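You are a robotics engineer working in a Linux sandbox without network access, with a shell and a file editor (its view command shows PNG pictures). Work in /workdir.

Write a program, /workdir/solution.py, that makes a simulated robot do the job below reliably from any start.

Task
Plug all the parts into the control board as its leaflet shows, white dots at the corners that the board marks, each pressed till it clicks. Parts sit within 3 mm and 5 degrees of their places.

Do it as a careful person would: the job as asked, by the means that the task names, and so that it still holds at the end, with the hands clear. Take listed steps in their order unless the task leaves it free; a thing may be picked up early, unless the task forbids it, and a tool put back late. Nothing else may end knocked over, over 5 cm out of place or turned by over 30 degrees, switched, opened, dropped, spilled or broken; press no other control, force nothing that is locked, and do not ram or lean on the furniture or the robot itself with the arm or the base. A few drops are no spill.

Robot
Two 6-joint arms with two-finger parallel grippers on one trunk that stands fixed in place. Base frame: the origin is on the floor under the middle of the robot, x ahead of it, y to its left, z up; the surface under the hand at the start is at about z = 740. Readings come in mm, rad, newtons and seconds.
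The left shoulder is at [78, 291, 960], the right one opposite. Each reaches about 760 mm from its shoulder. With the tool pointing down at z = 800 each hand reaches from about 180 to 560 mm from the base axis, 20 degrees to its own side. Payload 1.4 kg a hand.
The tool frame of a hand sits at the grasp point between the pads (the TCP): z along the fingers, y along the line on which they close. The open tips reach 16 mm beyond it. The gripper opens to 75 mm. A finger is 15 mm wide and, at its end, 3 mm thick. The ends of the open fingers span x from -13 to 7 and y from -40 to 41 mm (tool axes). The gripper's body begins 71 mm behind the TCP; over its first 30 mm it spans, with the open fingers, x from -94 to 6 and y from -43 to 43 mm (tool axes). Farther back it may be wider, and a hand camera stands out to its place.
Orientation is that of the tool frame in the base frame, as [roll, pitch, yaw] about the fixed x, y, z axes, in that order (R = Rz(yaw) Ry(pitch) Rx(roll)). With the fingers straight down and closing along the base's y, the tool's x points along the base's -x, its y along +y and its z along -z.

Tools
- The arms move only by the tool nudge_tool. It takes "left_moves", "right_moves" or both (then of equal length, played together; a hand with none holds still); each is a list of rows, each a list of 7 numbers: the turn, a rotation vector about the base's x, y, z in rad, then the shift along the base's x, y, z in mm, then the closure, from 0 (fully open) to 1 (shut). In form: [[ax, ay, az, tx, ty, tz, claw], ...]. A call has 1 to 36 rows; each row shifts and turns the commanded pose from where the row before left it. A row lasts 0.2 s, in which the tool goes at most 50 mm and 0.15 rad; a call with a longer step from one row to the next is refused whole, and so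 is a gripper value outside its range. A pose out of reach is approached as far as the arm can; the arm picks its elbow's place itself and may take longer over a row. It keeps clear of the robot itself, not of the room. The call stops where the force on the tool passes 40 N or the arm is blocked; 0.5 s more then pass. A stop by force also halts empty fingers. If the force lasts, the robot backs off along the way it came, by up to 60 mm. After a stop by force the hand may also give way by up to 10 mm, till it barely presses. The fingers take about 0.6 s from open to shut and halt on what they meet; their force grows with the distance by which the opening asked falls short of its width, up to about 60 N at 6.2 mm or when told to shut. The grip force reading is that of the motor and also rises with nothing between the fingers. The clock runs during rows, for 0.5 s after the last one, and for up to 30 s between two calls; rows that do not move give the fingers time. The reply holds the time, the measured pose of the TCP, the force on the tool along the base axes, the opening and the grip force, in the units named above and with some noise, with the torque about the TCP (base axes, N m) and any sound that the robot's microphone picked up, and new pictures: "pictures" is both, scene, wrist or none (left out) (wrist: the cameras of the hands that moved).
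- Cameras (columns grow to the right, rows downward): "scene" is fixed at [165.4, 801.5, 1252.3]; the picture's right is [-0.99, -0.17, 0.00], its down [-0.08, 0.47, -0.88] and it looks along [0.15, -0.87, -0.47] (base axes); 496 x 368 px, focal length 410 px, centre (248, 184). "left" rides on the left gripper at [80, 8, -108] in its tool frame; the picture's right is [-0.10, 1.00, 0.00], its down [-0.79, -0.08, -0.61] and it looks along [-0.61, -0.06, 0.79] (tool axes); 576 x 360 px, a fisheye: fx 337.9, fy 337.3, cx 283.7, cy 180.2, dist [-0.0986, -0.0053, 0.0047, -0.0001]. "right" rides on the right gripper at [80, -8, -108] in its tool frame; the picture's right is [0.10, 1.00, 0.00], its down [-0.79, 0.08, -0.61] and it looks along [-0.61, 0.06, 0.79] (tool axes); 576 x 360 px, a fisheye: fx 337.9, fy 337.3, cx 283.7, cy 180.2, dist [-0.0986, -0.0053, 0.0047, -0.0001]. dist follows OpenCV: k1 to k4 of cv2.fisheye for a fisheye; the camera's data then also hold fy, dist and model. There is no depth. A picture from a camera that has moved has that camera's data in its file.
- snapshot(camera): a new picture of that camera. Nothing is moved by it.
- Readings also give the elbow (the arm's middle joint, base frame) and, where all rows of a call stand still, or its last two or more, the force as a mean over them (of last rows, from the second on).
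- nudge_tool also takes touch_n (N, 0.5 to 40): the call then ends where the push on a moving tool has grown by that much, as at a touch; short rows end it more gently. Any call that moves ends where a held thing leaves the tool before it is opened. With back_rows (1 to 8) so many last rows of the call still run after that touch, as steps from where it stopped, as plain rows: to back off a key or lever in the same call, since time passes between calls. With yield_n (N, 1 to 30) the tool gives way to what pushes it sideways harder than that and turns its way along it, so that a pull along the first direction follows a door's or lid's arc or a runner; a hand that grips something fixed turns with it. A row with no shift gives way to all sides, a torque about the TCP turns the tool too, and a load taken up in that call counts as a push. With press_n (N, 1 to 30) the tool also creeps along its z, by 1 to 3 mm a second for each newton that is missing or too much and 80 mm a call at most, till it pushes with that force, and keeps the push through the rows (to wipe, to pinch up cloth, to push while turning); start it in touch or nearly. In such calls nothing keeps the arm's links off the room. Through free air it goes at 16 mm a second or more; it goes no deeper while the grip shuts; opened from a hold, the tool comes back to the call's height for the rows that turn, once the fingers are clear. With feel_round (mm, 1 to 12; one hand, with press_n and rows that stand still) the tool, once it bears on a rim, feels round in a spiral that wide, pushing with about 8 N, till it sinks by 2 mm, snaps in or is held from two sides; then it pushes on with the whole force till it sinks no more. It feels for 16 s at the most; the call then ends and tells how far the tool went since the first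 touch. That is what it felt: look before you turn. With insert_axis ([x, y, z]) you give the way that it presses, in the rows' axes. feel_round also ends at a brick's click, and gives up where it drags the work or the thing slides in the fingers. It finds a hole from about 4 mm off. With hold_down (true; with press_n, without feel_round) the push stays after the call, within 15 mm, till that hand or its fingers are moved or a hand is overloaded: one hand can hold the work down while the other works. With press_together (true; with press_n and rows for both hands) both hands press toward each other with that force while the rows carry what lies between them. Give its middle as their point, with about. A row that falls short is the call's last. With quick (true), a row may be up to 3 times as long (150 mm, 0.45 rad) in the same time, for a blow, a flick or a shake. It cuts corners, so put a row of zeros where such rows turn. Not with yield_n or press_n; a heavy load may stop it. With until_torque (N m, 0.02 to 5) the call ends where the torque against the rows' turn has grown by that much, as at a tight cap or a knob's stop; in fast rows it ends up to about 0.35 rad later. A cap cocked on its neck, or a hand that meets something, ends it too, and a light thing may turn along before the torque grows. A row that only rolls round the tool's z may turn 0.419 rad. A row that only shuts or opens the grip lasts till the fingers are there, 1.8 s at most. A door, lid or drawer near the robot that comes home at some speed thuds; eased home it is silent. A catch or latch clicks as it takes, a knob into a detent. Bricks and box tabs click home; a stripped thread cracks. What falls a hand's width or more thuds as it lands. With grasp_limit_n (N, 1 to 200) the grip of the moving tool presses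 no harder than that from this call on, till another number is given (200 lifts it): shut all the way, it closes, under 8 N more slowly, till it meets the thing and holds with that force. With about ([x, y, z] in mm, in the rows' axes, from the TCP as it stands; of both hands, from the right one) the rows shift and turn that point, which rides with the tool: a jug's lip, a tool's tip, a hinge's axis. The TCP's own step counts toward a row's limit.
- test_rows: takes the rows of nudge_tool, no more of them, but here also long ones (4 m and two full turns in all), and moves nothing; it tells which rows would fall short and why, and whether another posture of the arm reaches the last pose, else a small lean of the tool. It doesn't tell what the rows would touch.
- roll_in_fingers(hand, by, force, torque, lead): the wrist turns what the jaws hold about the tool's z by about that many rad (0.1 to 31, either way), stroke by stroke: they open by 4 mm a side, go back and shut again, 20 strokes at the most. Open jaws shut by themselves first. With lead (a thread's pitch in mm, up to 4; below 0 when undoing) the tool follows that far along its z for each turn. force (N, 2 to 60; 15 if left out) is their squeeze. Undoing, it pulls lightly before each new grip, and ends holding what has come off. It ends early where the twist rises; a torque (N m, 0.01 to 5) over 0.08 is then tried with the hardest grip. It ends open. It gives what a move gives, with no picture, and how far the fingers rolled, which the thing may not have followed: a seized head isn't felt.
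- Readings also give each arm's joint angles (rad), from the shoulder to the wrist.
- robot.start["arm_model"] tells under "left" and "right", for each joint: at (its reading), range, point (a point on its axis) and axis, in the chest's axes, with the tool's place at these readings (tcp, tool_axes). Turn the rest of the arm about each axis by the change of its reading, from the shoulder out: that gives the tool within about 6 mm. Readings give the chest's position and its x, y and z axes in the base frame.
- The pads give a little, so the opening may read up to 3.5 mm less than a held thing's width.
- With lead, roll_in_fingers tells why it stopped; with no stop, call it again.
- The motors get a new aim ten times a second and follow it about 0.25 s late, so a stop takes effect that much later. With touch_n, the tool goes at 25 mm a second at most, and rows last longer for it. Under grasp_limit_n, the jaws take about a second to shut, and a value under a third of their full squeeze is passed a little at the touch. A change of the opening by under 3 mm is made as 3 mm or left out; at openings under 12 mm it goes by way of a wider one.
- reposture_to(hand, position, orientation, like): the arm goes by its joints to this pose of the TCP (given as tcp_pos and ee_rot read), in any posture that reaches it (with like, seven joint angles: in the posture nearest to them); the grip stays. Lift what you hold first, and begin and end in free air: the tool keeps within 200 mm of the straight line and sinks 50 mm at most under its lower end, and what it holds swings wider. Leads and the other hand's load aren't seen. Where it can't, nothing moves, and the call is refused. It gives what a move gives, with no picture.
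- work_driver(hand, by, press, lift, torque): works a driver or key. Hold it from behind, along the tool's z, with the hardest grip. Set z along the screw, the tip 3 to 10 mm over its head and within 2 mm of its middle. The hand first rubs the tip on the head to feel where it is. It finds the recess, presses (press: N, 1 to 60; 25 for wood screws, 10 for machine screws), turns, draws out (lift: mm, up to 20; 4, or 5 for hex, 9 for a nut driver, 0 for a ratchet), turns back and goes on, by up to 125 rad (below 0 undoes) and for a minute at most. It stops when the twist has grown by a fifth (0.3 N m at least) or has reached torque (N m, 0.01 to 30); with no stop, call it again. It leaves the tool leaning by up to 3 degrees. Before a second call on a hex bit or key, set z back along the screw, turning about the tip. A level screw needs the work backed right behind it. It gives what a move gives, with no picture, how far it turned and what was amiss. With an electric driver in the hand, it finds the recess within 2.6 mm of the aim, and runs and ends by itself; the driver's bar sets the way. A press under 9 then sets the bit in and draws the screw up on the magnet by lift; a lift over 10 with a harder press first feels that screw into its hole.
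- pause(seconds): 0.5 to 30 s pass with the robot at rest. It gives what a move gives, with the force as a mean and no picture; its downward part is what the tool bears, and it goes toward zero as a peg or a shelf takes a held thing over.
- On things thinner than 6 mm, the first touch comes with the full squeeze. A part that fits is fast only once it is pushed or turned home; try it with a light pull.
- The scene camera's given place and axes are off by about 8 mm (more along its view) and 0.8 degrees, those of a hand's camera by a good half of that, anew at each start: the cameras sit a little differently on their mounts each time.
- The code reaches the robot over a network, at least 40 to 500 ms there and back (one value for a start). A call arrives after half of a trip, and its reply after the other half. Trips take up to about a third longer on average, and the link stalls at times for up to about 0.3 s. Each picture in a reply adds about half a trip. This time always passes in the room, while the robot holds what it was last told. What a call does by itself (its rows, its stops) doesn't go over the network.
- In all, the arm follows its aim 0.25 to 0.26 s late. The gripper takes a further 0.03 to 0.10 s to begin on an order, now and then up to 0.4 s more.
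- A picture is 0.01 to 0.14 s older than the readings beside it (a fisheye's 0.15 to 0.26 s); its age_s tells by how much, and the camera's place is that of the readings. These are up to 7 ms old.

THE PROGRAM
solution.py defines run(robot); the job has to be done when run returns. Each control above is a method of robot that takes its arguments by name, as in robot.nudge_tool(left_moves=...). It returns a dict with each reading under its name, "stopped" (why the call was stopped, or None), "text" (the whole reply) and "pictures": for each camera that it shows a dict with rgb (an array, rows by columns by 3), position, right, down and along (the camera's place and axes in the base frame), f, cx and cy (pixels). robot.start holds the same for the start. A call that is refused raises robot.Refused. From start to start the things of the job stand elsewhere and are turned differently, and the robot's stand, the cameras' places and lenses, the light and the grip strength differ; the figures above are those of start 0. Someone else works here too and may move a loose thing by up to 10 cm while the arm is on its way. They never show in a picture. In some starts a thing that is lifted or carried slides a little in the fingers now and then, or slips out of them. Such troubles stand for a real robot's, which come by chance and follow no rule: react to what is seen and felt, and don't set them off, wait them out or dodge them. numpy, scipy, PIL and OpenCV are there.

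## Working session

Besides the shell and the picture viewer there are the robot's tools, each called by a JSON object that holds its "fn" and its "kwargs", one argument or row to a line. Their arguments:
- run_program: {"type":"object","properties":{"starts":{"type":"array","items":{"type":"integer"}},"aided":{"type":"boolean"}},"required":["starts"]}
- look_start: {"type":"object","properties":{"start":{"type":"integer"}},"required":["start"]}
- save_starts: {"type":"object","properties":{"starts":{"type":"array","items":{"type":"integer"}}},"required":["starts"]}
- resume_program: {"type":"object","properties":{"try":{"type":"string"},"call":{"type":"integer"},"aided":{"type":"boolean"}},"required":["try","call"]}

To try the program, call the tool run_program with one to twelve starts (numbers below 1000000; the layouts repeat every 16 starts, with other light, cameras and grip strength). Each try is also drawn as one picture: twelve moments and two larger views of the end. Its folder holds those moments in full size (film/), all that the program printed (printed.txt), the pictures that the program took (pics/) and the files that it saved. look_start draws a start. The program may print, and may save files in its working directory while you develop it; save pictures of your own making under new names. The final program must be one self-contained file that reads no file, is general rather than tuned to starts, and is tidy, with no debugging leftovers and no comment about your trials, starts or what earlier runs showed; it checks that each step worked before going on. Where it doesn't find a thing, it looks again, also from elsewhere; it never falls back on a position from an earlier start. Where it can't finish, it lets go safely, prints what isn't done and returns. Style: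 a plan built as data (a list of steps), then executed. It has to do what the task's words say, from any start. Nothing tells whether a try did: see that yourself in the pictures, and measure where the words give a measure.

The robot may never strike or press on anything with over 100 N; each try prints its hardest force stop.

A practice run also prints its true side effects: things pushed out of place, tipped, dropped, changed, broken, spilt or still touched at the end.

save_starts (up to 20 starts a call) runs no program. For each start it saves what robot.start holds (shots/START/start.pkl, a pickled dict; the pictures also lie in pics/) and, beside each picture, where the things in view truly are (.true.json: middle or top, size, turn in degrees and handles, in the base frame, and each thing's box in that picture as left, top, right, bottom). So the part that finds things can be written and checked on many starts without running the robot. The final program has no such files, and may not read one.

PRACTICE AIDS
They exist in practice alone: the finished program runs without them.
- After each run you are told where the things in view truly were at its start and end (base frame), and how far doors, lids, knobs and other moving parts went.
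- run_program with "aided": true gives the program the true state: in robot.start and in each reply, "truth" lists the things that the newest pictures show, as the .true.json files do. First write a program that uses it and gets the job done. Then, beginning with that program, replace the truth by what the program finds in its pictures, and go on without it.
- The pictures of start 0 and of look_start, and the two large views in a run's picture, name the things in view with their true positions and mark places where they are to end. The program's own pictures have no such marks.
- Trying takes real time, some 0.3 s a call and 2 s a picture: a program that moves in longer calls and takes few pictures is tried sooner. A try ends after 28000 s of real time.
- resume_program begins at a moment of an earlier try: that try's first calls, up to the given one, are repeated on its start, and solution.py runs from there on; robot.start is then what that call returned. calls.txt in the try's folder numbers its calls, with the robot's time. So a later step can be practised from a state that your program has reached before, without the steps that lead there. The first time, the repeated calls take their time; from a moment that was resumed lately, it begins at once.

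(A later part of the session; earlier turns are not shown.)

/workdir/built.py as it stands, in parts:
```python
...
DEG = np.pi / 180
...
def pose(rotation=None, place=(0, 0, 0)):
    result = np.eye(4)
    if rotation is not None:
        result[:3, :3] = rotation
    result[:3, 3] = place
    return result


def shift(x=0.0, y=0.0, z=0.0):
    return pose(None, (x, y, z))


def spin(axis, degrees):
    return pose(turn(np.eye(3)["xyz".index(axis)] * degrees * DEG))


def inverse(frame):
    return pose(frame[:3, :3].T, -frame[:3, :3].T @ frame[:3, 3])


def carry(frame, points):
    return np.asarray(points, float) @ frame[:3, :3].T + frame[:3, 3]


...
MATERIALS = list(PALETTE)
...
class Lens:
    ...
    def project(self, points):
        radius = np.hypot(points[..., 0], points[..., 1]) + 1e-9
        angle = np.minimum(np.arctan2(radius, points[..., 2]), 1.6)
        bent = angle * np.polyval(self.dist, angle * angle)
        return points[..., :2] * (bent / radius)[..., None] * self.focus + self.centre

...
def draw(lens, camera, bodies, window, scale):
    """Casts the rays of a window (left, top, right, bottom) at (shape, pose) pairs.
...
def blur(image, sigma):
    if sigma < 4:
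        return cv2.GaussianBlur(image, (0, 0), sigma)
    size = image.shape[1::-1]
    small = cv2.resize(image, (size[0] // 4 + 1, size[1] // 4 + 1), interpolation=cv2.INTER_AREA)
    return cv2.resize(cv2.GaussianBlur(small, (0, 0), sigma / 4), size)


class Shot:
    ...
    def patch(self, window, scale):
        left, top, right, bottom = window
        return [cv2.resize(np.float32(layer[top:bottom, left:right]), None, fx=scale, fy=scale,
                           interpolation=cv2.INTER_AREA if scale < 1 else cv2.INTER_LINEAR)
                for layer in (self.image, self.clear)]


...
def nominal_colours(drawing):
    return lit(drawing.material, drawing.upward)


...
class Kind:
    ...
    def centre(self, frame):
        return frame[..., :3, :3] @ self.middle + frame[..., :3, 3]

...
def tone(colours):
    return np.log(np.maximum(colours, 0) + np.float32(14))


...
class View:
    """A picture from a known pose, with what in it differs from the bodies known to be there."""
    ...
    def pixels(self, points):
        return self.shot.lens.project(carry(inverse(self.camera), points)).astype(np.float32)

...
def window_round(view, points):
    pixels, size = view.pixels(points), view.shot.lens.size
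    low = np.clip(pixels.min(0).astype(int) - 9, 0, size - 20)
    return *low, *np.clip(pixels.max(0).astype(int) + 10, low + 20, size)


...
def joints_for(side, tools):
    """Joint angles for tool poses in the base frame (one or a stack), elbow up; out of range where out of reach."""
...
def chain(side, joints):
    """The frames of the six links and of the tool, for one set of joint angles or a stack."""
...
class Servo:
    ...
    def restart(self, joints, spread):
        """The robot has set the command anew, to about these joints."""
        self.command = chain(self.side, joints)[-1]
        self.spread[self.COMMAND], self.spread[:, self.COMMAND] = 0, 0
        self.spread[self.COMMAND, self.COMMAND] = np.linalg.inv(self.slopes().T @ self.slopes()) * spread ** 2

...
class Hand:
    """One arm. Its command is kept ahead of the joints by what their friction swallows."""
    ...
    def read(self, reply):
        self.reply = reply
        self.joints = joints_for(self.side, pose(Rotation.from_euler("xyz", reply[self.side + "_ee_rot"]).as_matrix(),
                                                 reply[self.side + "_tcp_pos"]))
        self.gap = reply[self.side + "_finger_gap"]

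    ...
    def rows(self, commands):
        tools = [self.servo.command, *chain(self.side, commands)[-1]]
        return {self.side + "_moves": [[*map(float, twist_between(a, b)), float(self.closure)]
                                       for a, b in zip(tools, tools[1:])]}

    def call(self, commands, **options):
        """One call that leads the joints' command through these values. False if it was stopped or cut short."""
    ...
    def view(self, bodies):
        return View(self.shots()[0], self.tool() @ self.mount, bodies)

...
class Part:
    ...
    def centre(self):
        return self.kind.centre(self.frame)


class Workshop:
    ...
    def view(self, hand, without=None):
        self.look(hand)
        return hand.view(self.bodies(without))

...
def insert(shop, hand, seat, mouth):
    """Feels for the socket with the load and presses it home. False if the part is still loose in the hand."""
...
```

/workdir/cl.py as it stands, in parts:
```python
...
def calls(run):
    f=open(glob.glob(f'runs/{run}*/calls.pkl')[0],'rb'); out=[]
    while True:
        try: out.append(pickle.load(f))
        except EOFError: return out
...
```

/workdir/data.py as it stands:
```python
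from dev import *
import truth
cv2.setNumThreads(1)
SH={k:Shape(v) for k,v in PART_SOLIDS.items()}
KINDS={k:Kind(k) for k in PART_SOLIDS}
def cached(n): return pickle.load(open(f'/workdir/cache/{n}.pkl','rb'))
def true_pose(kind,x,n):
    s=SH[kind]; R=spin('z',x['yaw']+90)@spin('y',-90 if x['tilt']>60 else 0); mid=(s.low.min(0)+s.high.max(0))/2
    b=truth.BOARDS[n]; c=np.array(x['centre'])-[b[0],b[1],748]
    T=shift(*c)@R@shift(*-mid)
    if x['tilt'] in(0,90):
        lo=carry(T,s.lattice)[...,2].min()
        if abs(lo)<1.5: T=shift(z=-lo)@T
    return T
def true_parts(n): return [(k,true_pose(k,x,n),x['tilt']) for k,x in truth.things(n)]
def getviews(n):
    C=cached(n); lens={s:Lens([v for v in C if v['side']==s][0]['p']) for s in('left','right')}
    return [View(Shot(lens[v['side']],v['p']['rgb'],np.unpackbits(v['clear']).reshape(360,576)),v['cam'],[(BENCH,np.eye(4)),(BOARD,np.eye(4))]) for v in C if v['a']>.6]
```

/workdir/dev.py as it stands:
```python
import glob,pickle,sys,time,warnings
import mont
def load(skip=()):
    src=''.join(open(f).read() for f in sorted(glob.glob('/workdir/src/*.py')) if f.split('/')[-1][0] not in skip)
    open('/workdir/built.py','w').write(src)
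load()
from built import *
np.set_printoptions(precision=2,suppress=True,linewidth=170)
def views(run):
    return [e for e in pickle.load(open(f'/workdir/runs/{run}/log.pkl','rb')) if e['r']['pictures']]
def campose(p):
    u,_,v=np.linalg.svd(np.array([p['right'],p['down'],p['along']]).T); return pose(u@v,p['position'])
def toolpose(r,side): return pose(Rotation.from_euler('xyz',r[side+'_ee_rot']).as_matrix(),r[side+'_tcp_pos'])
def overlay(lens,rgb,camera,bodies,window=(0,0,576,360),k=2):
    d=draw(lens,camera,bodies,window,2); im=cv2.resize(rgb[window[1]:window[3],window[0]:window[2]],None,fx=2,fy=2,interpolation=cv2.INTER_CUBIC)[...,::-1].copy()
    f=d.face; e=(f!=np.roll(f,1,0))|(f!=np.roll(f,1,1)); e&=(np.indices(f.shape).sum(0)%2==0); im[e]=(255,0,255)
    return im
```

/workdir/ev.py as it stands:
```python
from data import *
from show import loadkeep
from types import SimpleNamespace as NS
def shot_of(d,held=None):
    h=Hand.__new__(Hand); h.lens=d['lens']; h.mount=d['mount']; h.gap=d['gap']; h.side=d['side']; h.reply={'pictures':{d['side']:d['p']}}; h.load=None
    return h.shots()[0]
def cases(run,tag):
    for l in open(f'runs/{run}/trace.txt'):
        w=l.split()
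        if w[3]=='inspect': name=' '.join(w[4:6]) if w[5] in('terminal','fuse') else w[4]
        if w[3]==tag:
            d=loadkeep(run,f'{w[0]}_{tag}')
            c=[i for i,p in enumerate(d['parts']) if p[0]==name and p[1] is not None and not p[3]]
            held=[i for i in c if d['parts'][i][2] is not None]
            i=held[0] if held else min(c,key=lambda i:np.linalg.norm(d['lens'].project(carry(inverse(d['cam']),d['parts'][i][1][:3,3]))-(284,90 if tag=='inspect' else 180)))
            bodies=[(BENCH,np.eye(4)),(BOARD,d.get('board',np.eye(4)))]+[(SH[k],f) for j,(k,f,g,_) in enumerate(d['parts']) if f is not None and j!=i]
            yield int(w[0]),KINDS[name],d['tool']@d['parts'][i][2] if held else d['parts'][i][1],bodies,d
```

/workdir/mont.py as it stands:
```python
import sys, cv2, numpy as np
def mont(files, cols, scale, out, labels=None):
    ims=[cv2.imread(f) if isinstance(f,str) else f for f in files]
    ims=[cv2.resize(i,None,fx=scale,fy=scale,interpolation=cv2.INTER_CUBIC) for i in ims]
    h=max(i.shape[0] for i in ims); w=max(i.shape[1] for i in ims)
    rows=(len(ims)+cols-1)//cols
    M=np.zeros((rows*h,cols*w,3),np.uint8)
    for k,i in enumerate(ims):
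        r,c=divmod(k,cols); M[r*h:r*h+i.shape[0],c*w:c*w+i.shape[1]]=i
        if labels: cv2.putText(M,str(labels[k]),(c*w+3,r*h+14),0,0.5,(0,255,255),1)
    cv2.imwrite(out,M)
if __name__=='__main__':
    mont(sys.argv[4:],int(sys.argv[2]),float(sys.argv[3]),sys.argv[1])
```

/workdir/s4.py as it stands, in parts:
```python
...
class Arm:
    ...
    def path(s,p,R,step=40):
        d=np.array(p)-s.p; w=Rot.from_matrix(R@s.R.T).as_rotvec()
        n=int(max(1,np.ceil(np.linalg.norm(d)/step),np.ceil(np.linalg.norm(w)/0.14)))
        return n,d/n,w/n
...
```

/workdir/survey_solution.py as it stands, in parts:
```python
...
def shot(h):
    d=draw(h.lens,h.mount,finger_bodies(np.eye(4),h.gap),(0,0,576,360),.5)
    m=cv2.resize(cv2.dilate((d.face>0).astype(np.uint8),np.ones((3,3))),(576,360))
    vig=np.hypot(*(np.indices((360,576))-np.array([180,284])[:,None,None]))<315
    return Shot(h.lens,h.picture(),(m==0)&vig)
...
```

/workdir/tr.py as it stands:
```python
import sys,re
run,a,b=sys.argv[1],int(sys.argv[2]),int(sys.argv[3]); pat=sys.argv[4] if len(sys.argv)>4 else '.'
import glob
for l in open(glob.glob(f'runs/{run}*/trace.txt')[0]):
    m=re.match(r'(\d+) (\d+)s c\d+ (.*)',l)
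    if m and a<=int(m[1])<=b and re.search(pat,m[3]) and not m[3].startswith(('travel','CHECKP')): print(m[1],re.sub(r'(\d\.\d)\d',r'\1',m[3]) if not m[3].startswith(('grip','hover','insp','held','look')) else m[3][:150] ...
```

```bash
cd /workdir; grep -n "STOPPED\|TROUBLE\|CLIPPED\|ASTRAY\|DONE\|SEARCH\|NOROOM" runs/023_start16/trace.txt | cut -c1-110 | head -32
```

```text
5:4 14s c3 DONE find where the hands' cameras sit
66:20 85s c44 DONE find the board and the parts
68:20 85s c54 DONE bring forward the parts that lie behind the board
88:28 137s c56 TROUBLE the fingers did not grip the part as planned
122:49 175s c60 DONE plug the processor into CPU
202:86 295s c86 DONE plug the driver into DRV A
245:101 352s c101 TROUBLE the part did not click home
273:112 398s c109 TROUBLE the part did not click home
334:144 490s c121 DONE plug the driver into DRV B
388:178 553s c128 DONE plug the regulator into 5 V
430:196 612s c136 TROUBLE the fingers did not grip the part as planned
524:241 732s c158 DONE plug the receiver into RX
605:280 845s c184 DONE plug the relay into K1
689:320 960s c203 DONE plug the relay into K2
767:354 1064s c223 STOPPED stopped in row 4 (right hand): the arm was blocked; the commanded pose is now the m
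785:367 1082s c224 STOPPED stopped in row 4 (right hand): the arm was blocked; the commanded pose is now the m
800:377 1096s c225 STOPPED stopped in row 4 (right hand): the arm was blocked; the commanded pose is now the m
815:387 1110s c226 STOPPED stopped in row 4 (right hand): the arm was blocked; the commanded pose is now the m
832:399 1127s c227 STOPPED stopped in row 4 (right hand): the arm was blocked; the commanded pose is now the m
847:409 1141s c228 STOPPED stopped in row 4 (right hand): the arm was blocked; the commanded pose is now the m
864:421 1158s c229 STOPPED stopped in row 4 (right hand): the arm was blocked; the commanded pose is now the m
880:432 1173s c230 STOPPED stopped in row 4 (right hand): the arm was blocked; the commanded pose is now the m
896:443 1188s c231 STOPPED stopped in row 4 (right hand): the arm was blocked; the commanded pose is now the m
911:453 1203s c232 STOPPED stopped in row 4 (right hand): the arm was blocked; the commanded pose is now the m
916:455 1205s c232 TROUBLE the part did not click home
951:474 1259s c238 STOPPED stopped in row 4 (right hand): the arm was blocked; the commanded pose is now the m
967:485 1274s c239 STOPPED stopped in row 4 (right hand): the arm was blocked; the commanded pose is now the m
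984:497 1291s c240 STOPPED stopped in row 4 (right hand): the arm was blocked; the commanded pose is now the m
1001:509 1308s c241 STOPPED stopped in row 4 (right hand): the arm was blocked; the commanded pose is now the 
1018:521 1325s c242 STOPPED stopped in row 4 (right hand): the arm was blocked; the commanded pose is now the 
1034:532 1340s c243 STOPPED stopped in row 4 (right hand): the arm was blocked; the commanded pose is now the 
1051:544 1357s c244 STOPPED stopped in row 4 (right hand): the arm was blocked; the commanded pose is now the 
```

View /workdir/runs/023_start16/film.png

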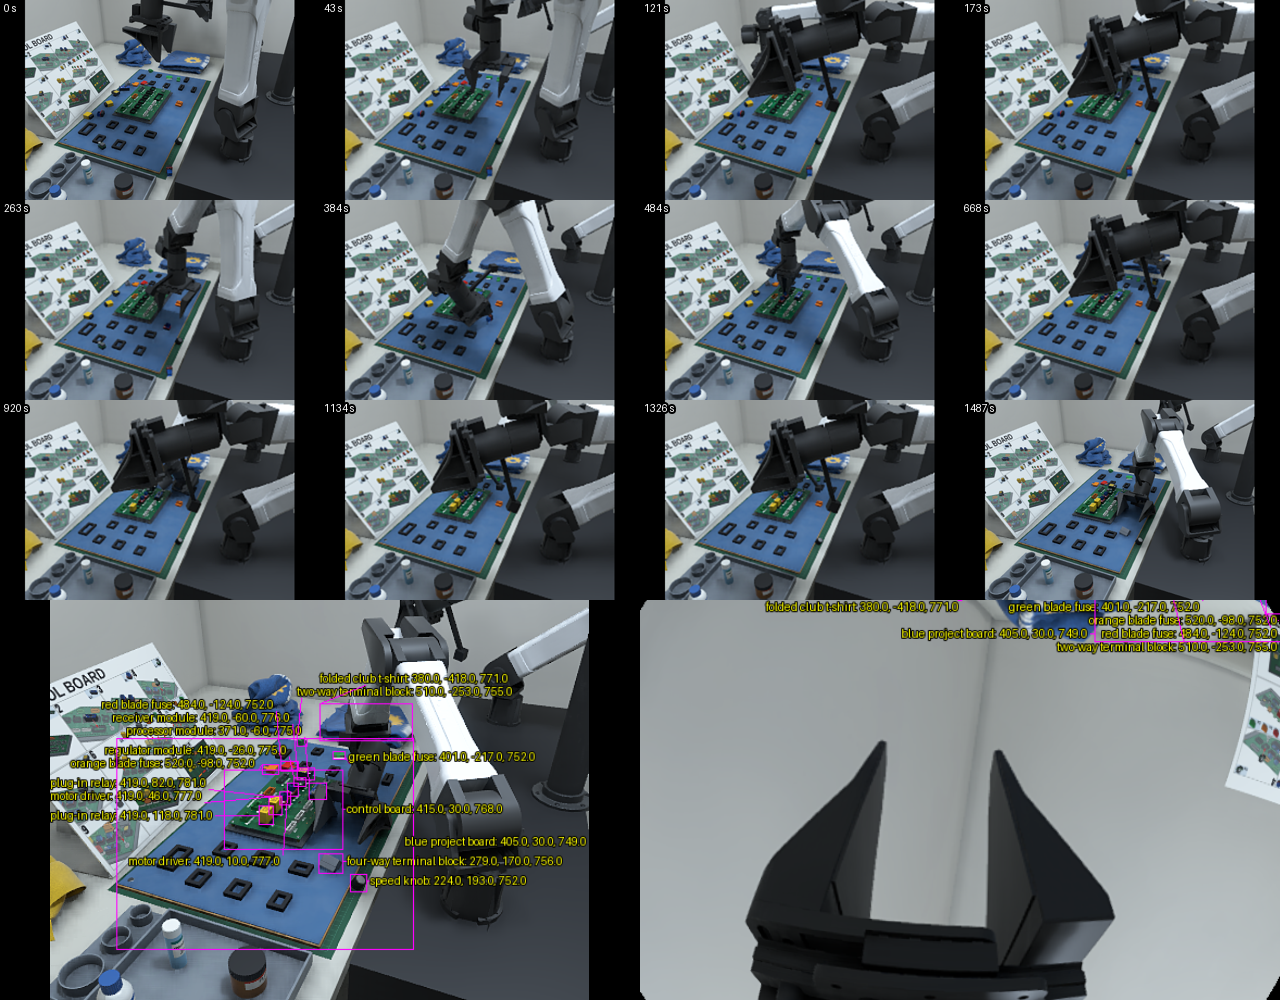

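```bash
cd /workdir; python3 tr.py 023_start16 320 367 "PLAN|inspect|held|grip|hover|leaned|pressed|put|closed" | cut -c1-200; python3 tr.py 023_start16 555 620 "PLAN|inspect|held|TROUBLE|STOP|CLIP|put|travel|down" | cut -c1-170 | head -30
```

```text
321 inspect grey terminal 0.60 0.89 [0.62 1.03] True
321 PLAN grey terminal right False 6.8 y 50.0 -40.0 0 [13.4 0.0 21.3] [137.5 -120.1 7.5]
322 hover 0.43 0.77 [-0.01 0.01 -0.79 -0.15 0.18 0.03]
324 closed 29.0 30.4
324 held True 0.76 0.77 [-0.01 -0.29 0.24 -1.20 -0.45 -0.16]
326 grip 0 [0.66 0.72 0.73] [94.39 87.79 88.36 103.76] 0.00 [-0.00 0.30 0.20 0.00 -0.00] [2.20 0.30 0.30 -0.30 -5.00] [-0.20 0.60 0.40 -0.60 -5.00]
327 put [0.1 0.4 -0.0 0.2 0.2 2.3]
330 inspect grey terminal 0.50 0.76 [13.52 178.98] True
331 inspect grey terminal 0.47 0.70 [0.16 0.23] True
331 PLAN grey terminal right False 6.3 y -15.0 -15.0 0 [-8.9 0.0 11.1] [-138.9 -221.8 7.5]
332 hover 0.47 0.69 [0.00 0.00 0.19 0.55 0.16 -0.00]
334 closed 29.4 30.4
334 held True 0.81 0.86 [-0.37 -0.00 0.86 0.25 -0.92 0.00]
336 grip 0 [0.56 0.61 0.62] [124.74 117.68 122.06 157.73] 0.00 [0.30 -0.10 0.00 -0.30 0.10] [-0.40 -0.00 0.10 -0.00 2.20] [-4.00 -0.10 0.00 -1.30 -0.50]
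337 put [0.1 0.4 0.0 -2.6 -0.0 -0.5]
340 inspect grey terminal 0.46 0.71 [1.37 0.36] True
340 PLAN grey terminal right True 3.0 y -35.0 55.0 0 [-7.9 0.0 26.2] [-141.0 -234.4 7.5]
341 hover 0.58 0.77 [0.00 -0.00 0.02 0.10 0.05 0.00]
344 closed 29.4 30.4
344 held True 0.70 0.70 [0.01 -0.02 -0.74 -0.13 -0.18 -0.00]
346 grip 0 [0.87 0.87 0.87] [321.37 307.66 306.20 384.37] 0.00 [0.20 -0.10 0.10 -0.10 0.10] [0.20 -5.40 0.90 -0.10 0.30] [0.40 -7.80 -0.60 -0.10 0.80]
350 leaned [0.4 -0.5 0.0 1.3 2.3 7.0]
352 pressed 14 2.1 False [1.9 2.5 11.9]
354 pressed 21 7.7 False [-1.7 -0.1 2.6]
357 grip 0 [0.94 0.93 0.92] [268.65 272.13 273.62 325.26] 0.00 [-0.40 -0.50 -0.10 0.20 -0.60] [-1.00 2.30 -0.40 0.30 -1.00] [-1.10 0.70 -1.40 0.50 -0.70]
363 leaned [0.1 -0.4 -0.0 1.2 1.3 6.5]
365 pressed 14 1.8 False [0.9 0.8 11.3]
367 pressed 21 7.4 False [-0.8 0.0 3.0]
555 STOPPED stopped in row 4 (right hand): the arm was blocked; the commanded pose is now the measured one
566 STOPPED stopped in row 4 (right hand): the arm was blocked; the commanded pose is now the measured one
577 STOPPED stopped in row 4 (right hand): the arm was blocked; the commanded pose is now the measured one
579 TROUBLE the part did not click home
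582 put [-0.0 0.9 0.8 1.1 0.8 0.6]
586 inspect grey terminal 0.37 0.63 [0.56 0.98] True
586 PLAN grey terminal left False 6.2 y 50.0 -40.0 0 [-8.1 0.0 26.7] [-140.4 -232.2 7.5]
588 down [-2.9 -0.9 -0.6]
589 down [-2.6 -0.9 -0.6]
590 down [-1.5 0.4 -0.5]
591 down [-2.5 0.1 -0.4]
592 down [-1.9 0.0 -0.4]
593 held False 0.38 0.40 [-0.04 -0.10 0.00 -0.56 -0.09 -0.02]
596 STOPPED stopped in row 10 (left hand): the force on the tool passed its limit at 46 N (the readings are from after the stop); the commanded pose is now the measured o
596 put [-12.8 0.3 -1.0 -0.8 -2.4 16.1]
598 CLIPPED
599 CLIPPED
599 TROUBLE2 the left arm was stopped on its way
600 CLIPPED
600 TROUBLE2 the left arm was stopped on its way
601 CLIPPED
601 TROUBLE2 the left arm was stopped on its way
602 CLIPPED
602 TROUBLE2 the left arm was stopped on its way
603 CLIPPED
603 TROUBLE2 the left arm was stopped on its way
604 CLIPPED
604 TROUBLE2 the left arm was stopped on its way
605 CLIPPED
605 TROUBLE2 the left arm was stopped on its way
```

```bash
cd /workdir; cat cl.py | head -20; python3 cl.py 023_start16 592 601 | cut -c1-220; grep "out of reach" runs/023_start16/replies.txt | cut -c1-200 | head -3; python3 show.py 023_start16 0321_inspect 0330_inspect 0340_inspect 0346_grip 0350_leaned 0593_held 2>&1 | tail -2
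```

```text
import sys,pickle,glob,numpy as np
def calls(run):
    f=open(glob.glob(f'runs/{run}*/calls.pkl')[0],'rb'); out=[]
    while True:
        try: out.append(pickle.load(f))
        except EOFError: return out
if __name__=='__main__':
    C=calls(sys.argv[1]); np.set_printoptions(precision=1,suppress=True,linewidth=200)
    for n in range(int(sys.argv[2]),int(sys.argv[3])+1):
        name,k,r=C[n]; s='left' if 'left_moves' in k else 'right'; m=np.array(k[s+'_moves'])
        print(n,s[0],len(m),'cmd',m[:,3:6].sum(0),np.degrees(m[:,:3].sum(0)),'pos',np.array(r[s+'_tcp_pos']),'F',np.array(r[s+'_wrist_force']),'T',np.array(r[s+'_ft_torque'])*10,r[s+'_finger_gap'],r.get('heard') or '')
592 l 4 cmd [-0.4  0.8 -0.4] [ 0.3 -0.4 -0.7] pos [ 285.  -180.5  762. ] F [ 0.6 -1.4  1.3] T [-0.3  0.   0. ] 39.9 
593 l 4 cmd [ 0. -0. -0.] [-0. -0. -0.] pos [ 285.  -180.5  762. ] F [ 0.6 -0.6  0.3] T [ 0.   0.  -0.1] 29.4 
594 l 6 cmd [ 3.9 -6.9 50.8] [-1.8 -0.8  0.3] pos [ 283.7 -177.1  790.2] F [-0.2  1.  -1.8] T [-0.1  0.   0. ] 29.4 
595 l 22 cmd [ -1.9 326.1 -10. ] [91.7 13.1 -2.3] pos [284.8 139.7 803.5] F [-1.4  1.1  0.3] T [0.2 0.  0.7] 29.4 
596 l 13 cmd [ 20.9 -35.5 -88. ] [ 10.7 -11.1   0.1] pos [287.4 135.4 805.9] F [ 1.5 -1.5  1.1] T [-1.2  0.   0.5] 29.4 
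597 l 4 cmd [-0.  0.  0.] [-0. -0. -0.] pos [288.6 134.8 805.4] F [ 1.9 -1.4 -0.2] T [-1.   0.5  0.7] 42.2 
598 l 6 cmd [ 11.2 -12.6  17.7] [-7.9 -4.5 -0.4] pos [288.6 134.8 805.4] F [ 3.  -0.9 -0.1] T [-0.9  0.2  0.4] 42.2 
599 l 26 cmd [  8.7 268.1 218. ] [ -57.9 -110.2   91.9] pos [288.6 134.8 805.3] F [ 1.9 -1.4 -0.1] T [-0.5  0.5  0.7] 42.2 
600 l 26 cmd [ 11.  266.5 219.5] [ -57.3 -110.9   90.3] pos [288.6 134.8 805.3] F [ 2.4 -0.6 -0.2] T [-0.6  0.5  0.5] 42.2 
601 l 26 cmd [ 11.  266.5 219.5] [ -57.3 -110.9   90.3] pos [288.6 134.8 805.3] F [ 1.7 -0.9 -0.4] T [-0.2  0.3  0.6] 42.2 
left hand out of reach, approached as far as the arm can: row 1 (row 1: joint 4 at its end (1 is at the shoulder); short by 11.0 mm and 0.105 rad)
left hand out of reach, approached as far as the arm can: row 1 (row 1: joint 4 at its end (1 is at the shoulder); short by 14.0 mm and 0.122 rad)
left hand out of reach, approached as far as the arm can: row 1 (row 1: joint 4 at its end (1 is at the shoulder); short by 17.0 mm and 0.122 rad)
      ~~~~~~~~~~~~~~~~~~~~~~~~~~~~~~~~~~~~~~~~~~~~~~~~~~~~~~~~~~~~~~~~~~~~~~~~~~~~~~~~~~~~~~~~~~~~~~~~~~~~~~~~~~~~~~~~~~~~^^^^
IndexError: list index out of range
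```

```bash
cd /workdir; python3 - <<'E'
from built import *
from cl import calls
np.set_printoptions(precision=1,suppress=True,linewidth=200)
C=calls('023_start16')
for n in(594,595,596,597,598):
    r=C[n][2]; T=pose(Rotation.from_euler('xyz',r['left_ee_rot']).as_matrix(),r['left_tcp_pos']); print(n,joints_for('left',T)/DEG,np.array(r['left_joint angles'])/DEG,r['left_elbow'])
print(np.array(C[596][1]['left_moves'])[:,:6]*[57,57,57,1,1,1])
E
python3 tr.py 023_start16 594 597 | cut -c1-220;  python3 show.py 023_start16 0321_inspect 0330_inspect 0340_inspect 0346_grip 0357_grip 0593_held 2>&1 | tail -2
```

```text
594 [-59.7  43.7  99.7  -6.2 -20.7  16.1] [ 59.7  43.7   0.   99.6  -6.1  69.3 -16.2] [162.0, 124.9, 1151.3]
595 [-52.6  54.9  88.1  75.5  21.8  28.7] [ 52.7  54.9   0.   88.2  75.4 111.9 -28.8] [202.9, 111.9, 1111.8]
596 [-54.8  68.3  74.2  91.2  27.4  22. ] [ 54.9  68.3   0.   74.2  91.2 117.4 -22. ] [213.1, 83.2, 1057.9]
597 [-54.9  68.2  74.3  90.8  27.6  22.4] [ 54.9  68.1   0.   74.3  90.7 117.7 -22.4] [212.0, 83.0, 1057.9]
598 [-54.9  68.2  74.3  90.8  27.6  22.4] [ 54.9  68.1   0.   74.3  90.7 117.7 -22.4] [212.0, 83.0, 1057.9]
[[  2.8   0.2  -0.1   1.3  -3.2   2.7]
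 [  2.5   0.1  -0.1   0.4  -0.9  -1.5]
 [  2.5   0.1  -0.1   0.4  -0.9  -1.5]
 [  2.5   0.1  -0.1   0.4  -1.   -1.5]
 [  0.8  -1.2  -0.1   2.6  -4.1  -8.8]
 [  0.2  -1.6  -0.1   3.2  -4.8 -11.5]
 [  0.1  -1.6   0.    2.9  -4.6 -12. ]
 [ -0.   -1.7   0.1   2.7  -4.3 -12.6]
 [ -0.1  -1.7   0.2   2.5  -4.1 -13.1]
 [ -0.2  -1.8   0.2   2.3  -3.9 -13.7]
 [ -0.4  -1.8   0.3   2.2  -3.7 -14.4]
 [  0.    0.    0.    0.    0.    0. ]
 [  0.    0.    0.    0.    0.    0. ]]
594 miss l True 0 [0.0 0.5 0.3 -0.1 -0.0 -0.0] [0.0 -5.0 -0.5 5.5 -0.0 0.0]
595 miss l False 3 [-0.2 0.3 0.1 0.3 0.0 -0.5] [7.3 10.9 -11.7 81.3 42.5 13.1]
595 look left 0.90 [0.72 0.38] [0.04 -0.17 0.35]
595 grip 2 [0.48 0.50 0.68] [186.50 150.11 129.73 186.14] 0.00 [-0.70 0.00 0.00 0.10 -0.00] [-16.50 -0.00 0.00 -1.50 -7.20] [-27.90 -0.10 0.00 -3.90 -8.50
596 STOPPED stopped in row 10 (left hand): the force on the tool passed its limit at 46 N (the readings are from after the stop); the commanded pose is now the measured one
596 put [-12.8 0.3 -1.0 -0.8 -2.4 16.1]
```

View /workdir/v/a.png

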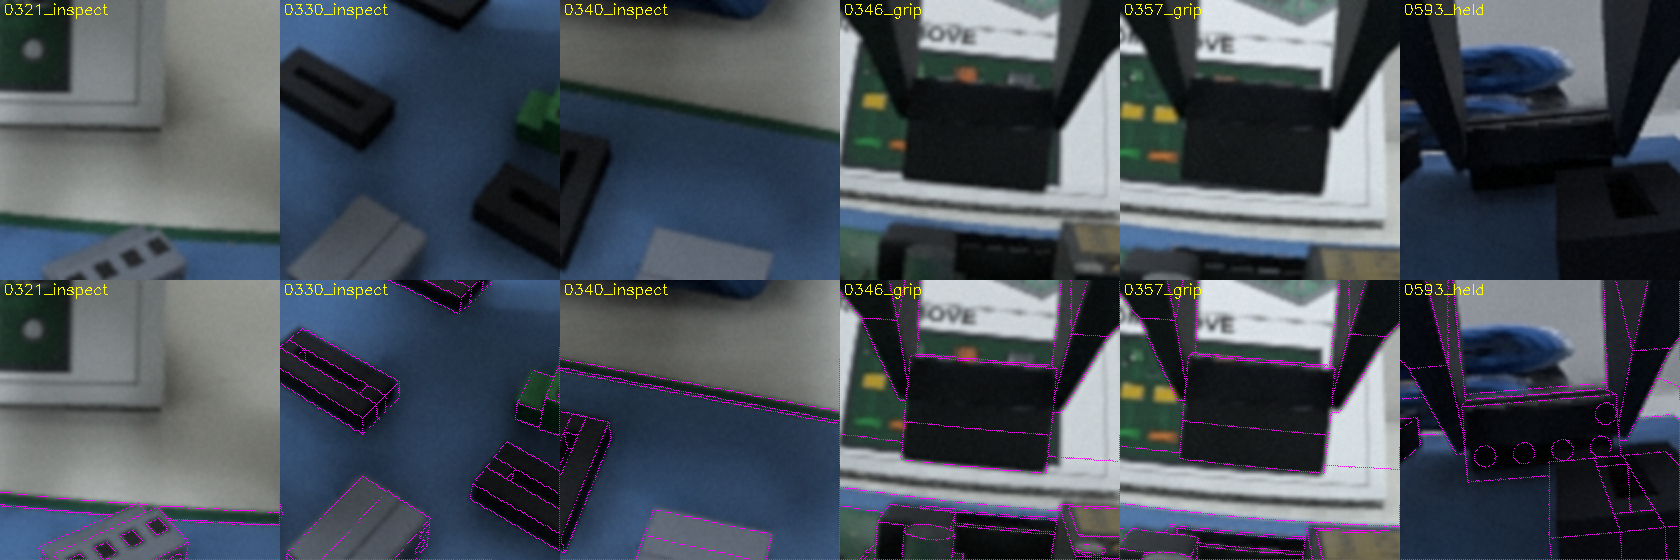

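```bash
cd /workdir; cat t17.py | head -30; cat show.py | head -40
```

```text
from ev import *
import built,sys,time
np.set_printoptions(precision=2,suppress=True,linewidth=200)
def fm(x): return np.round(np.array(x,float),2) if isinstance(x,(list,np.ndarray)) else x
run=sys.argv[1]; want=set(map(int,sys.argv[2:]))
for n,kind,frame,bodies,d in cases(run,'grip'):
    if want and n not in want: continue
    v=View(shot_of(d),d['cam'],bodies); part=NS(kind=kind,grip=inverse(d['tool'])@(d['extra'][0] if d.get('extra') else frame),frame=frame)
    hand=NS(gap=0,held_gap=0,load=part,tool=lambda:d['tool']); shop=NS(view=lambda h:v,bodies=lambda:bodies)
    built.trace=lambda *a:print(n,kind.name[:8],*map(fm,a[1:])); t=time.time()
    check_grip(shop,hand)
print(time.time()-t)
"""show.py run n1 n2 ... [-w half] [-k part] : crops of kept pictures, plain and with overlay"""
from dev import *
import argparse
ap=argparse.ArgumentParser(); ap.add_argument('run'); ap.add_argument('n',nargs='+'); ap.add_argument('-w',type=int,default=70); ap.add_argument('-k',type=int,default=None); ap.add_argument('-c',type=int,default=0); ap.add_argument('-s',type=float,default=1); ap.add_argument('-p',action='store_true'); ap.add_argument('-o',action='store_true')
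SH={k:Shape(v) for k,v in PART_SOLIDS.items()}
def loadkeep(run,n):
    f=sorted(glob.glob(f'/workdir/runs/{run}/keep/{int(n.split("_")[0]):04d}_{n.split("_")[1] if "_" in n else "*"}.pkl'))[-1]; d=pickle.load(open(f,'rb')); d['p']['rgb']=cv2.imdecode(d['p']['rgb'],1); d['lens']=Lens(d['p']); d['cam']=d['tool']@d['mount']; return d
def bodies_of(d): return [(BENCH,np.eye(4)),(BOARD,d.get('board',np.eye(4)))]+[(SH[k],d['tool']@g if g is not None else f) for k,f,g,_ in d['parts'] if f is not None]
if __name__=='__main__':
    a=ap.parse_args(); A=[];B=[]
    for n in a.n:
        d=loadkeep(a.run,n); bod=bodies_of(d); rgb=d['p']['rgb']
        if a.w:
            held=[d['tool']@g@shift(z=10) for k,f,g,_ in d['parts'] if g is not None]
            c=held[0][:3,3] if held else (d['parts'][a.k][1]@shift(z=10))[:3,3] if a.k is not None else d['tool'][:3,3]
            u=np.clip(d['lens'].project(carry(inverse(d['cam']),c)).astype(int),a.w,[576-a.w,360-a.w]); w=(u[0]-a.w,u[1]-a.w,u[0]+a.w,u[1]+a.w)
        else: w=(0,0,576,360)
        o=overlay(d['lens'],rgb,d['cam'],bod+finger_bodies(d['tool'],d['gap']),w)[::-1,::-1]
        A.append(cv2.resize(rgb[w[1]:w[3],w[0]:w[2],::-1],None,fx=2,fy=2,interpolation=cv2.INTER_CUBIC)[::-1,::-1]); B.append(o)
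    ims=A if a.p else B if a.o else A+B
    mont.mont([np.ascontiguousarray(i) for i in ims],a.c or len(a.n),a.s,'v/a.png',a.n*2)
```

```bash
cd /workdir; head -30 ev.py; python3 show.py 023_start16 0330_inspect 0331_inspect 0340_inspect 0341_hover 0586_inspect -k 7 -w 50 -s 1.4
```

```text
from data import *
from show import loadkeep
from types import SimpleNamespace as NS
def shot_of(d,held=None):
    h=Hand.__new__(Hand); h.lens=d['lens']; h.mount=d['mount']; h.gap=d['gap']; h.side=d['side']; h.reply={'pictures':{d['side']:d['p']}}; h.load=None
    return h.shots()[0]
def cases(run,tag):
    for l in open(f'runs/{run}/trace.txt'):
        w=l.split()
        if w[3]=='inspect': name=' '.join(w[4:6]) if w[5] in('terminal','fuse') else w[4]
        if w[3]==tag:
            d=loadkeep(run,f'{w[0]}_{tag}')
            c=[i for i,p in enumerate(d['parts']) if p[0]==name and p[1] is not None and not p[3]]
            held=[i for i in c if d['parts'][i][2] is not None]
            i=held[0] if held else min(c,key=lambda i:np.linalg.norm(d['lens'].project(carry(inverse(d['cam']),d['parts'][i][1][:3,3]))-(284,90 if tag=='inspect' else 180)))
            bodies=[(BENCH,np.eye(4)),(BOARD,d.get('board',np.eye(4)))]+[(SH[k],f) for j,(k,f,g,_) in enumerate(d['parts']) if f is not None and j!=i]
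            yield int(w[0]),KINDS[name],d['tool']@d['parts'][i][2] if held else d['parts'][i][1],bodies,d
```

View /workdir/v/a.png

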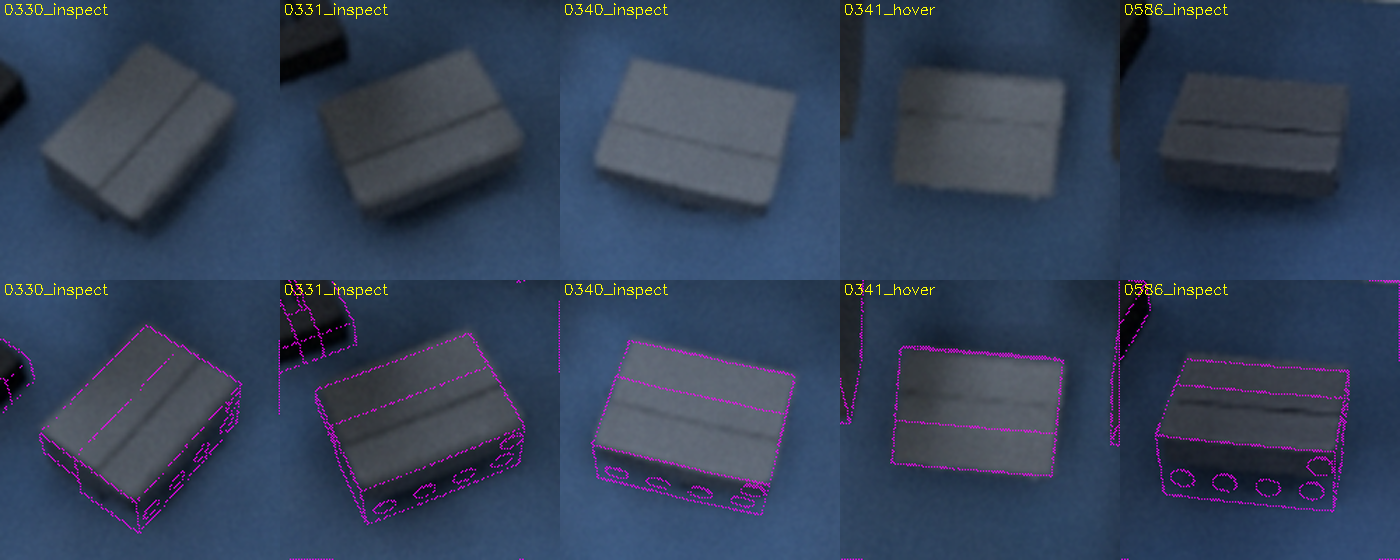

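```bash
cd /workdir; cat > solution.py <<'E'
import sys; sys.path.insert(0,"/workdir")
from harness import *
np.set_printoptions(precision=1,suppress=True)
def run(robot):
    h=Hand(robot,'left'); h.other=Hand(robot,'right'); h.closure=0.4
    def show(t): print(t,h.joints/DEG,h.reply['left_tcp_pos'],h.reply['stopped'],[l[:170] for l in h.reply['text'].split('\n') if 'reach' in l])
    show('start'); h.servo.restart(h.joints,.01)
    j=h.joints-np.array([0,1,0,5,0,0])*DEG
    print(robot.test_rows(**h.rows([j]))['text'][:300])
    h.call([j,j,j]); show('plain')
    if h.joints[3]>88*DEG:
        T=shift(z=25)@chain('left',h.joints-np.array([0,0,0,6,0,0])*DEG)[-1]
        try:
            h.read(robot.reposture_to(hand='left',position=list(map(float,T[:3,3])),orientation=list(map(float,Rotation.from_matrix(T[:3,:3]).as_euler('xyz'))))); show('reposture'); print(joints_for('left',T)/DEG,T[:3,3])
        except robot.Refused as e: print('refused',e)
E
cat > t24.py <<'E'
from ev import *
import sys
np.set_printoptions(precision=2,suppress=True,linewidth=200)
def dots(kind,frame,view,bodies):
    window=window_round(view,carry(frame,kind.corners)); drawing=draw(view.shot.lens,view.camera,bodies+[(kind.shape,frame)],window,2)
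    image,clear=view.shot.patch(window,2)
    dot=np.uint8(((drawing.body==len(bodies))&(drawing.material==MATERIALS.index('white')))[drawing.face]*(clear>.99))
    if dot.sum()<8: return None
    near,mid,far=(cv2.dilate(dot,np.ones((k,k)))>0 for k in(3,7,11))
    return [dot.sum()]+[np.percentile(w[near],80)-np.median(w[far&~mid]) for w in(tone(l.min(2)) for l in(blur(nominal_colours(drawing)[drawing.face],2),blur(image,1)))]
out=[]
for run in sys.argv[1:]:
  for tag in('inspect','grip'):
    for n,kind,frame,bodies,d in cases(run,tag):
        if len(kind.turns)>1: continue
        v=NS(shot=shot_of(d),camera=d['cam']); v.pixels=lambda p:View.pixels(v,p)
        c=frame@shift(*kind.middle)
        for k,way in enumerate([np.eye(4),spin('x',180),spin('y',180),spin('z',180)]):
            r=dots(kind,c@way@shift(*-kind.middle),v,bodies)
            if r: out.append((run,n,tag,kind.name,k,*r))
pickle.dump(out,open('cache/dots.pkl','wb'))
for tag in('inspect','grip'):
  for right in(1,0):
    for lo,hi in((.1,.25),(.25,.4),(.4,.7),(.7,9)):
        a=np.array([o[7]/o[6] for o in out if o[2]==tag and (o[4]==0)==right and lo<o[6]<hi])
        if len(a): print(tag,right,lo,len(a),np.percentile(a,[0,5,25,50,75,95]))
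print([(o[0][-2:],o[1],o[3][:5],o[5],round(float(o[6]),2),round(float(o[7]),2)) for o in out if o[4]==0 and o[6]>.25 and o[7]/o[6]<.35 and o[2]=='inspect'])
E
python3 t24.py 023_start16 023_start28 023_start29 023_start30 023_start31 020_start17 020_start23 020_start24 2>&1 | sed 's/np.uint64//g'
```

```text
inspect 1 0.1 12 [-1.41 -0.65  0.15  2.22  3.42  4.17]
inspect 1 0.25 21 [-0.39 -0.1   1.12  1.48  1.88  2.34]
inspect 1 0.4 45 [-0.32  0.01  0.21  0.81  1.19  1.46]
inspect 1 0.7 89 [-0.19  0.14  0.67  0.89  1.    1.14]
inspect 0 0.1 11 [-0.68 -0.55 -0.12 -0.03  0.9   1.12]
inspect 0 0.25 28 [-1.14 -0.72 -0.22  0.01  0.15  0.87]
inspect 0 0.4 57 [-0.65 -0.36  0.05  0.26  0.34  0.48]
inspect 0 0.7 97 [-0.13 -0.05  0.06  0.1   0.21  0.35]
grip 1 0.1 5 [1.82 2.   2.73 3.32 5.6  6.2 ]
grip 1 0.25 8 [-0.01  0.14  0.43  0.5   1.53  1.88]
grip 1 0.4 55 [-0.22 -0.02  0.35  0.66  0.93  1.81]
grip 1 0.7 132 [-0.13  0.17  0.51  0.68  0.82  0.99]
grip 0 0.1 4 [-0.33 -0.05  1.05  2.06  2.97  3.83]
grip 0 0.25 18 [-0.26 -0.13 -0.    0.12  0.36  0.99]
grip 0 0.4 58 [-0.21 -0.11  0.06  0.24  0.46  0.93]
grip 0 0.7 157 [-0.38 -0.09  0.02  0.12  0.33  0.55]
[('16', 51, 'drive', (24), 0.64, 0.15), ('16', 60, 'drive', (100), 0.73, 0.16), ('16', 127, 'drive', (38), 0.74, -0.14), ('16', 340, 'grey ', (111), 0.32, -0.12), ('16', 461, 'grey ', (110), 0.45, -0.11), ('16', 586, 'grey ', (186), 0.51, -0.0), ('28', 53, 'drive', (108), 0.69, 0.14), ('28', 86, 'drive', (98), 0.89, 0.1), ('28', 97, 'drive', (85), 0.71, -0.07), ('28', 255, 'grey ', (129), 0.68, 0.18), ('29', 42, 'drive', (106), 0.76, 0.13), ('29', 53, 'drive', (86), 0.65, 0.11), ('30', 163, 'drive', (103), 0.63, 0.09), ('30', 181, 'drive', (118), 0.64, 0.04), ('30', 224, 'drive', (65), 0.64, 0.02), ('31', 40, 'drive', (109), 0.89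, 0.22), ('31', 77, 'drive', (106), 0.9, 0.23), ('17', 35, 'drive', (100), 0.79, 0.15), ('17', 42, 'drive', (107), 0.53, 0.11), ('17', 88, 'drive', (100), 0.9, 0.03), ('17', 98, 'drive', (104), 0.98, 0.16), ('17', 310, 'grey ', (60), 0.4, -0.04), ('23', 53, 'drive', (100), 0.91, 0.12), ('23', 90, 'drive', (115), 0.68, 0.1), ('24', 41, 'drive', (32), 0.64, 0.11), ('24', 50, 'drive', (94), 0.82, 0.11), ('24', 85, 'drive', (10), 0.66, -0.21), ('24', 96, 'drive', (105), 0.58, 0.07), ('24', 153, 'recei', (175), 1.12, 0.25)]
```

{"fn": "resume_program", "kwargs": {
  "try": "023_start16",
  "call": 597
}}

```text
start 16: the program crashed; ended at 1464 s after 0 calls; force stops 1, the hardest at 46 N; side effects: drive board is still touched; picture: runs/024_start16/film.png
truly, at the start (base frame, mm): processor module middle [542.0, -42.0, 758.0], turned -153.0 degrees; regulator module middle [432.0, 302.0, 757.0], turned 69.0 degrees; receiver module middle [552.0, 13.0, 758.0], turned 73.0 degrees; motor driver middle [213.0, 316.0, 751.0], turned -63.0 degrees; motor driver middle [529.0, 158.0, 756.0], turned 105.0 degrees; plug-in relay middle [539.0, 91.0, 756.0], turned -37.0 degrees; plug-in relay middle [562.0, 185.0, 756.0], turned 86.0 degrees; green blade fuse middle [401.0, -216.0, 752.0], turned 18.0 degrees; orange blade fuse middle [520.0, -98.0, 752.0], turned -84.0 degrees; red blade fuse middle [484.0, -124.0, 752.0], turned 82.0 degrees; two-way terminal block middle [354.0, -209.0, 755.0], turned 10.0 degrees; two-way terminal block middle [510.0, -253.0, 755.0], turned 164.0 degrees; three-way terminal block middle [288.0, -9.0, 755.0], turned -9.0 degrees; four-way terminal block middle [553.0, -90.0, 755.0], turned -54.0 degrees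; speed knob middle [225.0, 193.0, 752.0], turned -56.0 degrees; folded club t-shirt middle [380.0, -418.0, 771.0], turned -89.0 degrees
truly, at the end (base frame, mm): processor module middle [371.0, -6.0, 775.0], turned -89.0 degrees; regulator module middle [419.0, -26.0, 775.0], turned -90.0 degrees; receiver module middle [419.0, -60.0, 776.0], turned -91.0 degrees; motor driver middle [419.0, 10.0, 777.0], turned -90.0 degrees; motor driver middle [419.0, 46.0, 777.0], turned -89.0 degrees; plug-in relay middle [419.0, 118.0, 781.0], turned 90.0 degrees; plug-in relay middle [419.0, 82.0, 781.0], turned -90.0 degrees; green blade fuse middle [401.0, -217.0, 752.0], turned 18.0 degrees; orange blade fuse middle [520.0, -98.0, 752.0], turned -84.0 degrees; red blade fuse middle [484.0, -124.0, 752.0], turned 82.0 degrees; two-way terminal block middle [354.0, -209.0, 755.0], turned 10.0 degrees; two-way terminal block middle [510.0, -253.0, 755.0], turned 164.0 degrees; three-way terminal block middle [288.0, -9.0, 755.0], turned -9.0 degrees; four-way terminal block middle [279.0, 170.0, 756.0], turned 162.0 degrees; speed knob middle [224.0, 193.0, 752.0], turned -55.0 degrees; blue project board middle [405.0, 30.0, 749.0], turned -90.0 degrees
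Traceback (most recent call last):
  File "solution.py", line 5, in run
    h=Hand(robot,'left'); h.other=Hand(robot,'right'); h.closure=0.4
  File "/workdir/built.py", line 1157, in __init__
    self.lens = Lens(robot.start["pictures"][side])
                     ~~~~~~~~~~~~~~~~~~~~~~~^^^^^^
KeyError: 'left'
```

```bash
cd /workdir; sed -i "s/^    h=Hand(robot,'left');/    built.Lens=lambda p:None; robot.start['pictures']={'left':0,'right':0}; h=Hand(robot,'left');/" solution.py; cat > sh2.py <<'E'
from ev import *
import sys,mont
from dev import overlay
A=[];B=[];L=[]
for a in sys.argv[2:]:
    run,m=a.split(':')
    for n,kind,frame,bodies,d in cases(run,sys.argv[1]):
        if n!=int(m): continue
        u=np.clip(d['lens'].project(carry(inverse(d['cam']),kind.centre(frame))).astype(int),40,[536,320]); w=(u[0]-40,u[1]-40,u[0]+40,u[1]+40); rgb=d['p']['rgb']
        B.append(np.ascontiguousarray(overlay(d['lens'],rgb,d['cam'],bodies+[(kind.shape,frame)],w)[::-1,::-1]))
        A.append(np.ascontiguousarray(cv2.resize((255*(rgb[w[1]:w[3],w[0]:w[2],::-1]/255)**.7).astype(np.uint8),None,fx=2,fy=2,interpolation=cv2.INTER_CUBIC)[::-1,::-1])); L.append(a[-6:])
mont.mont(A+B,len(A),1.4,'v/a.png',L*2)
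E
python3 sh2.py inspect 023_start28:53 023_start28:86 023_start28:97 023_start30:181 020_start24:153 020_start17:310 023_start28:255
```

```text
(no output)
```

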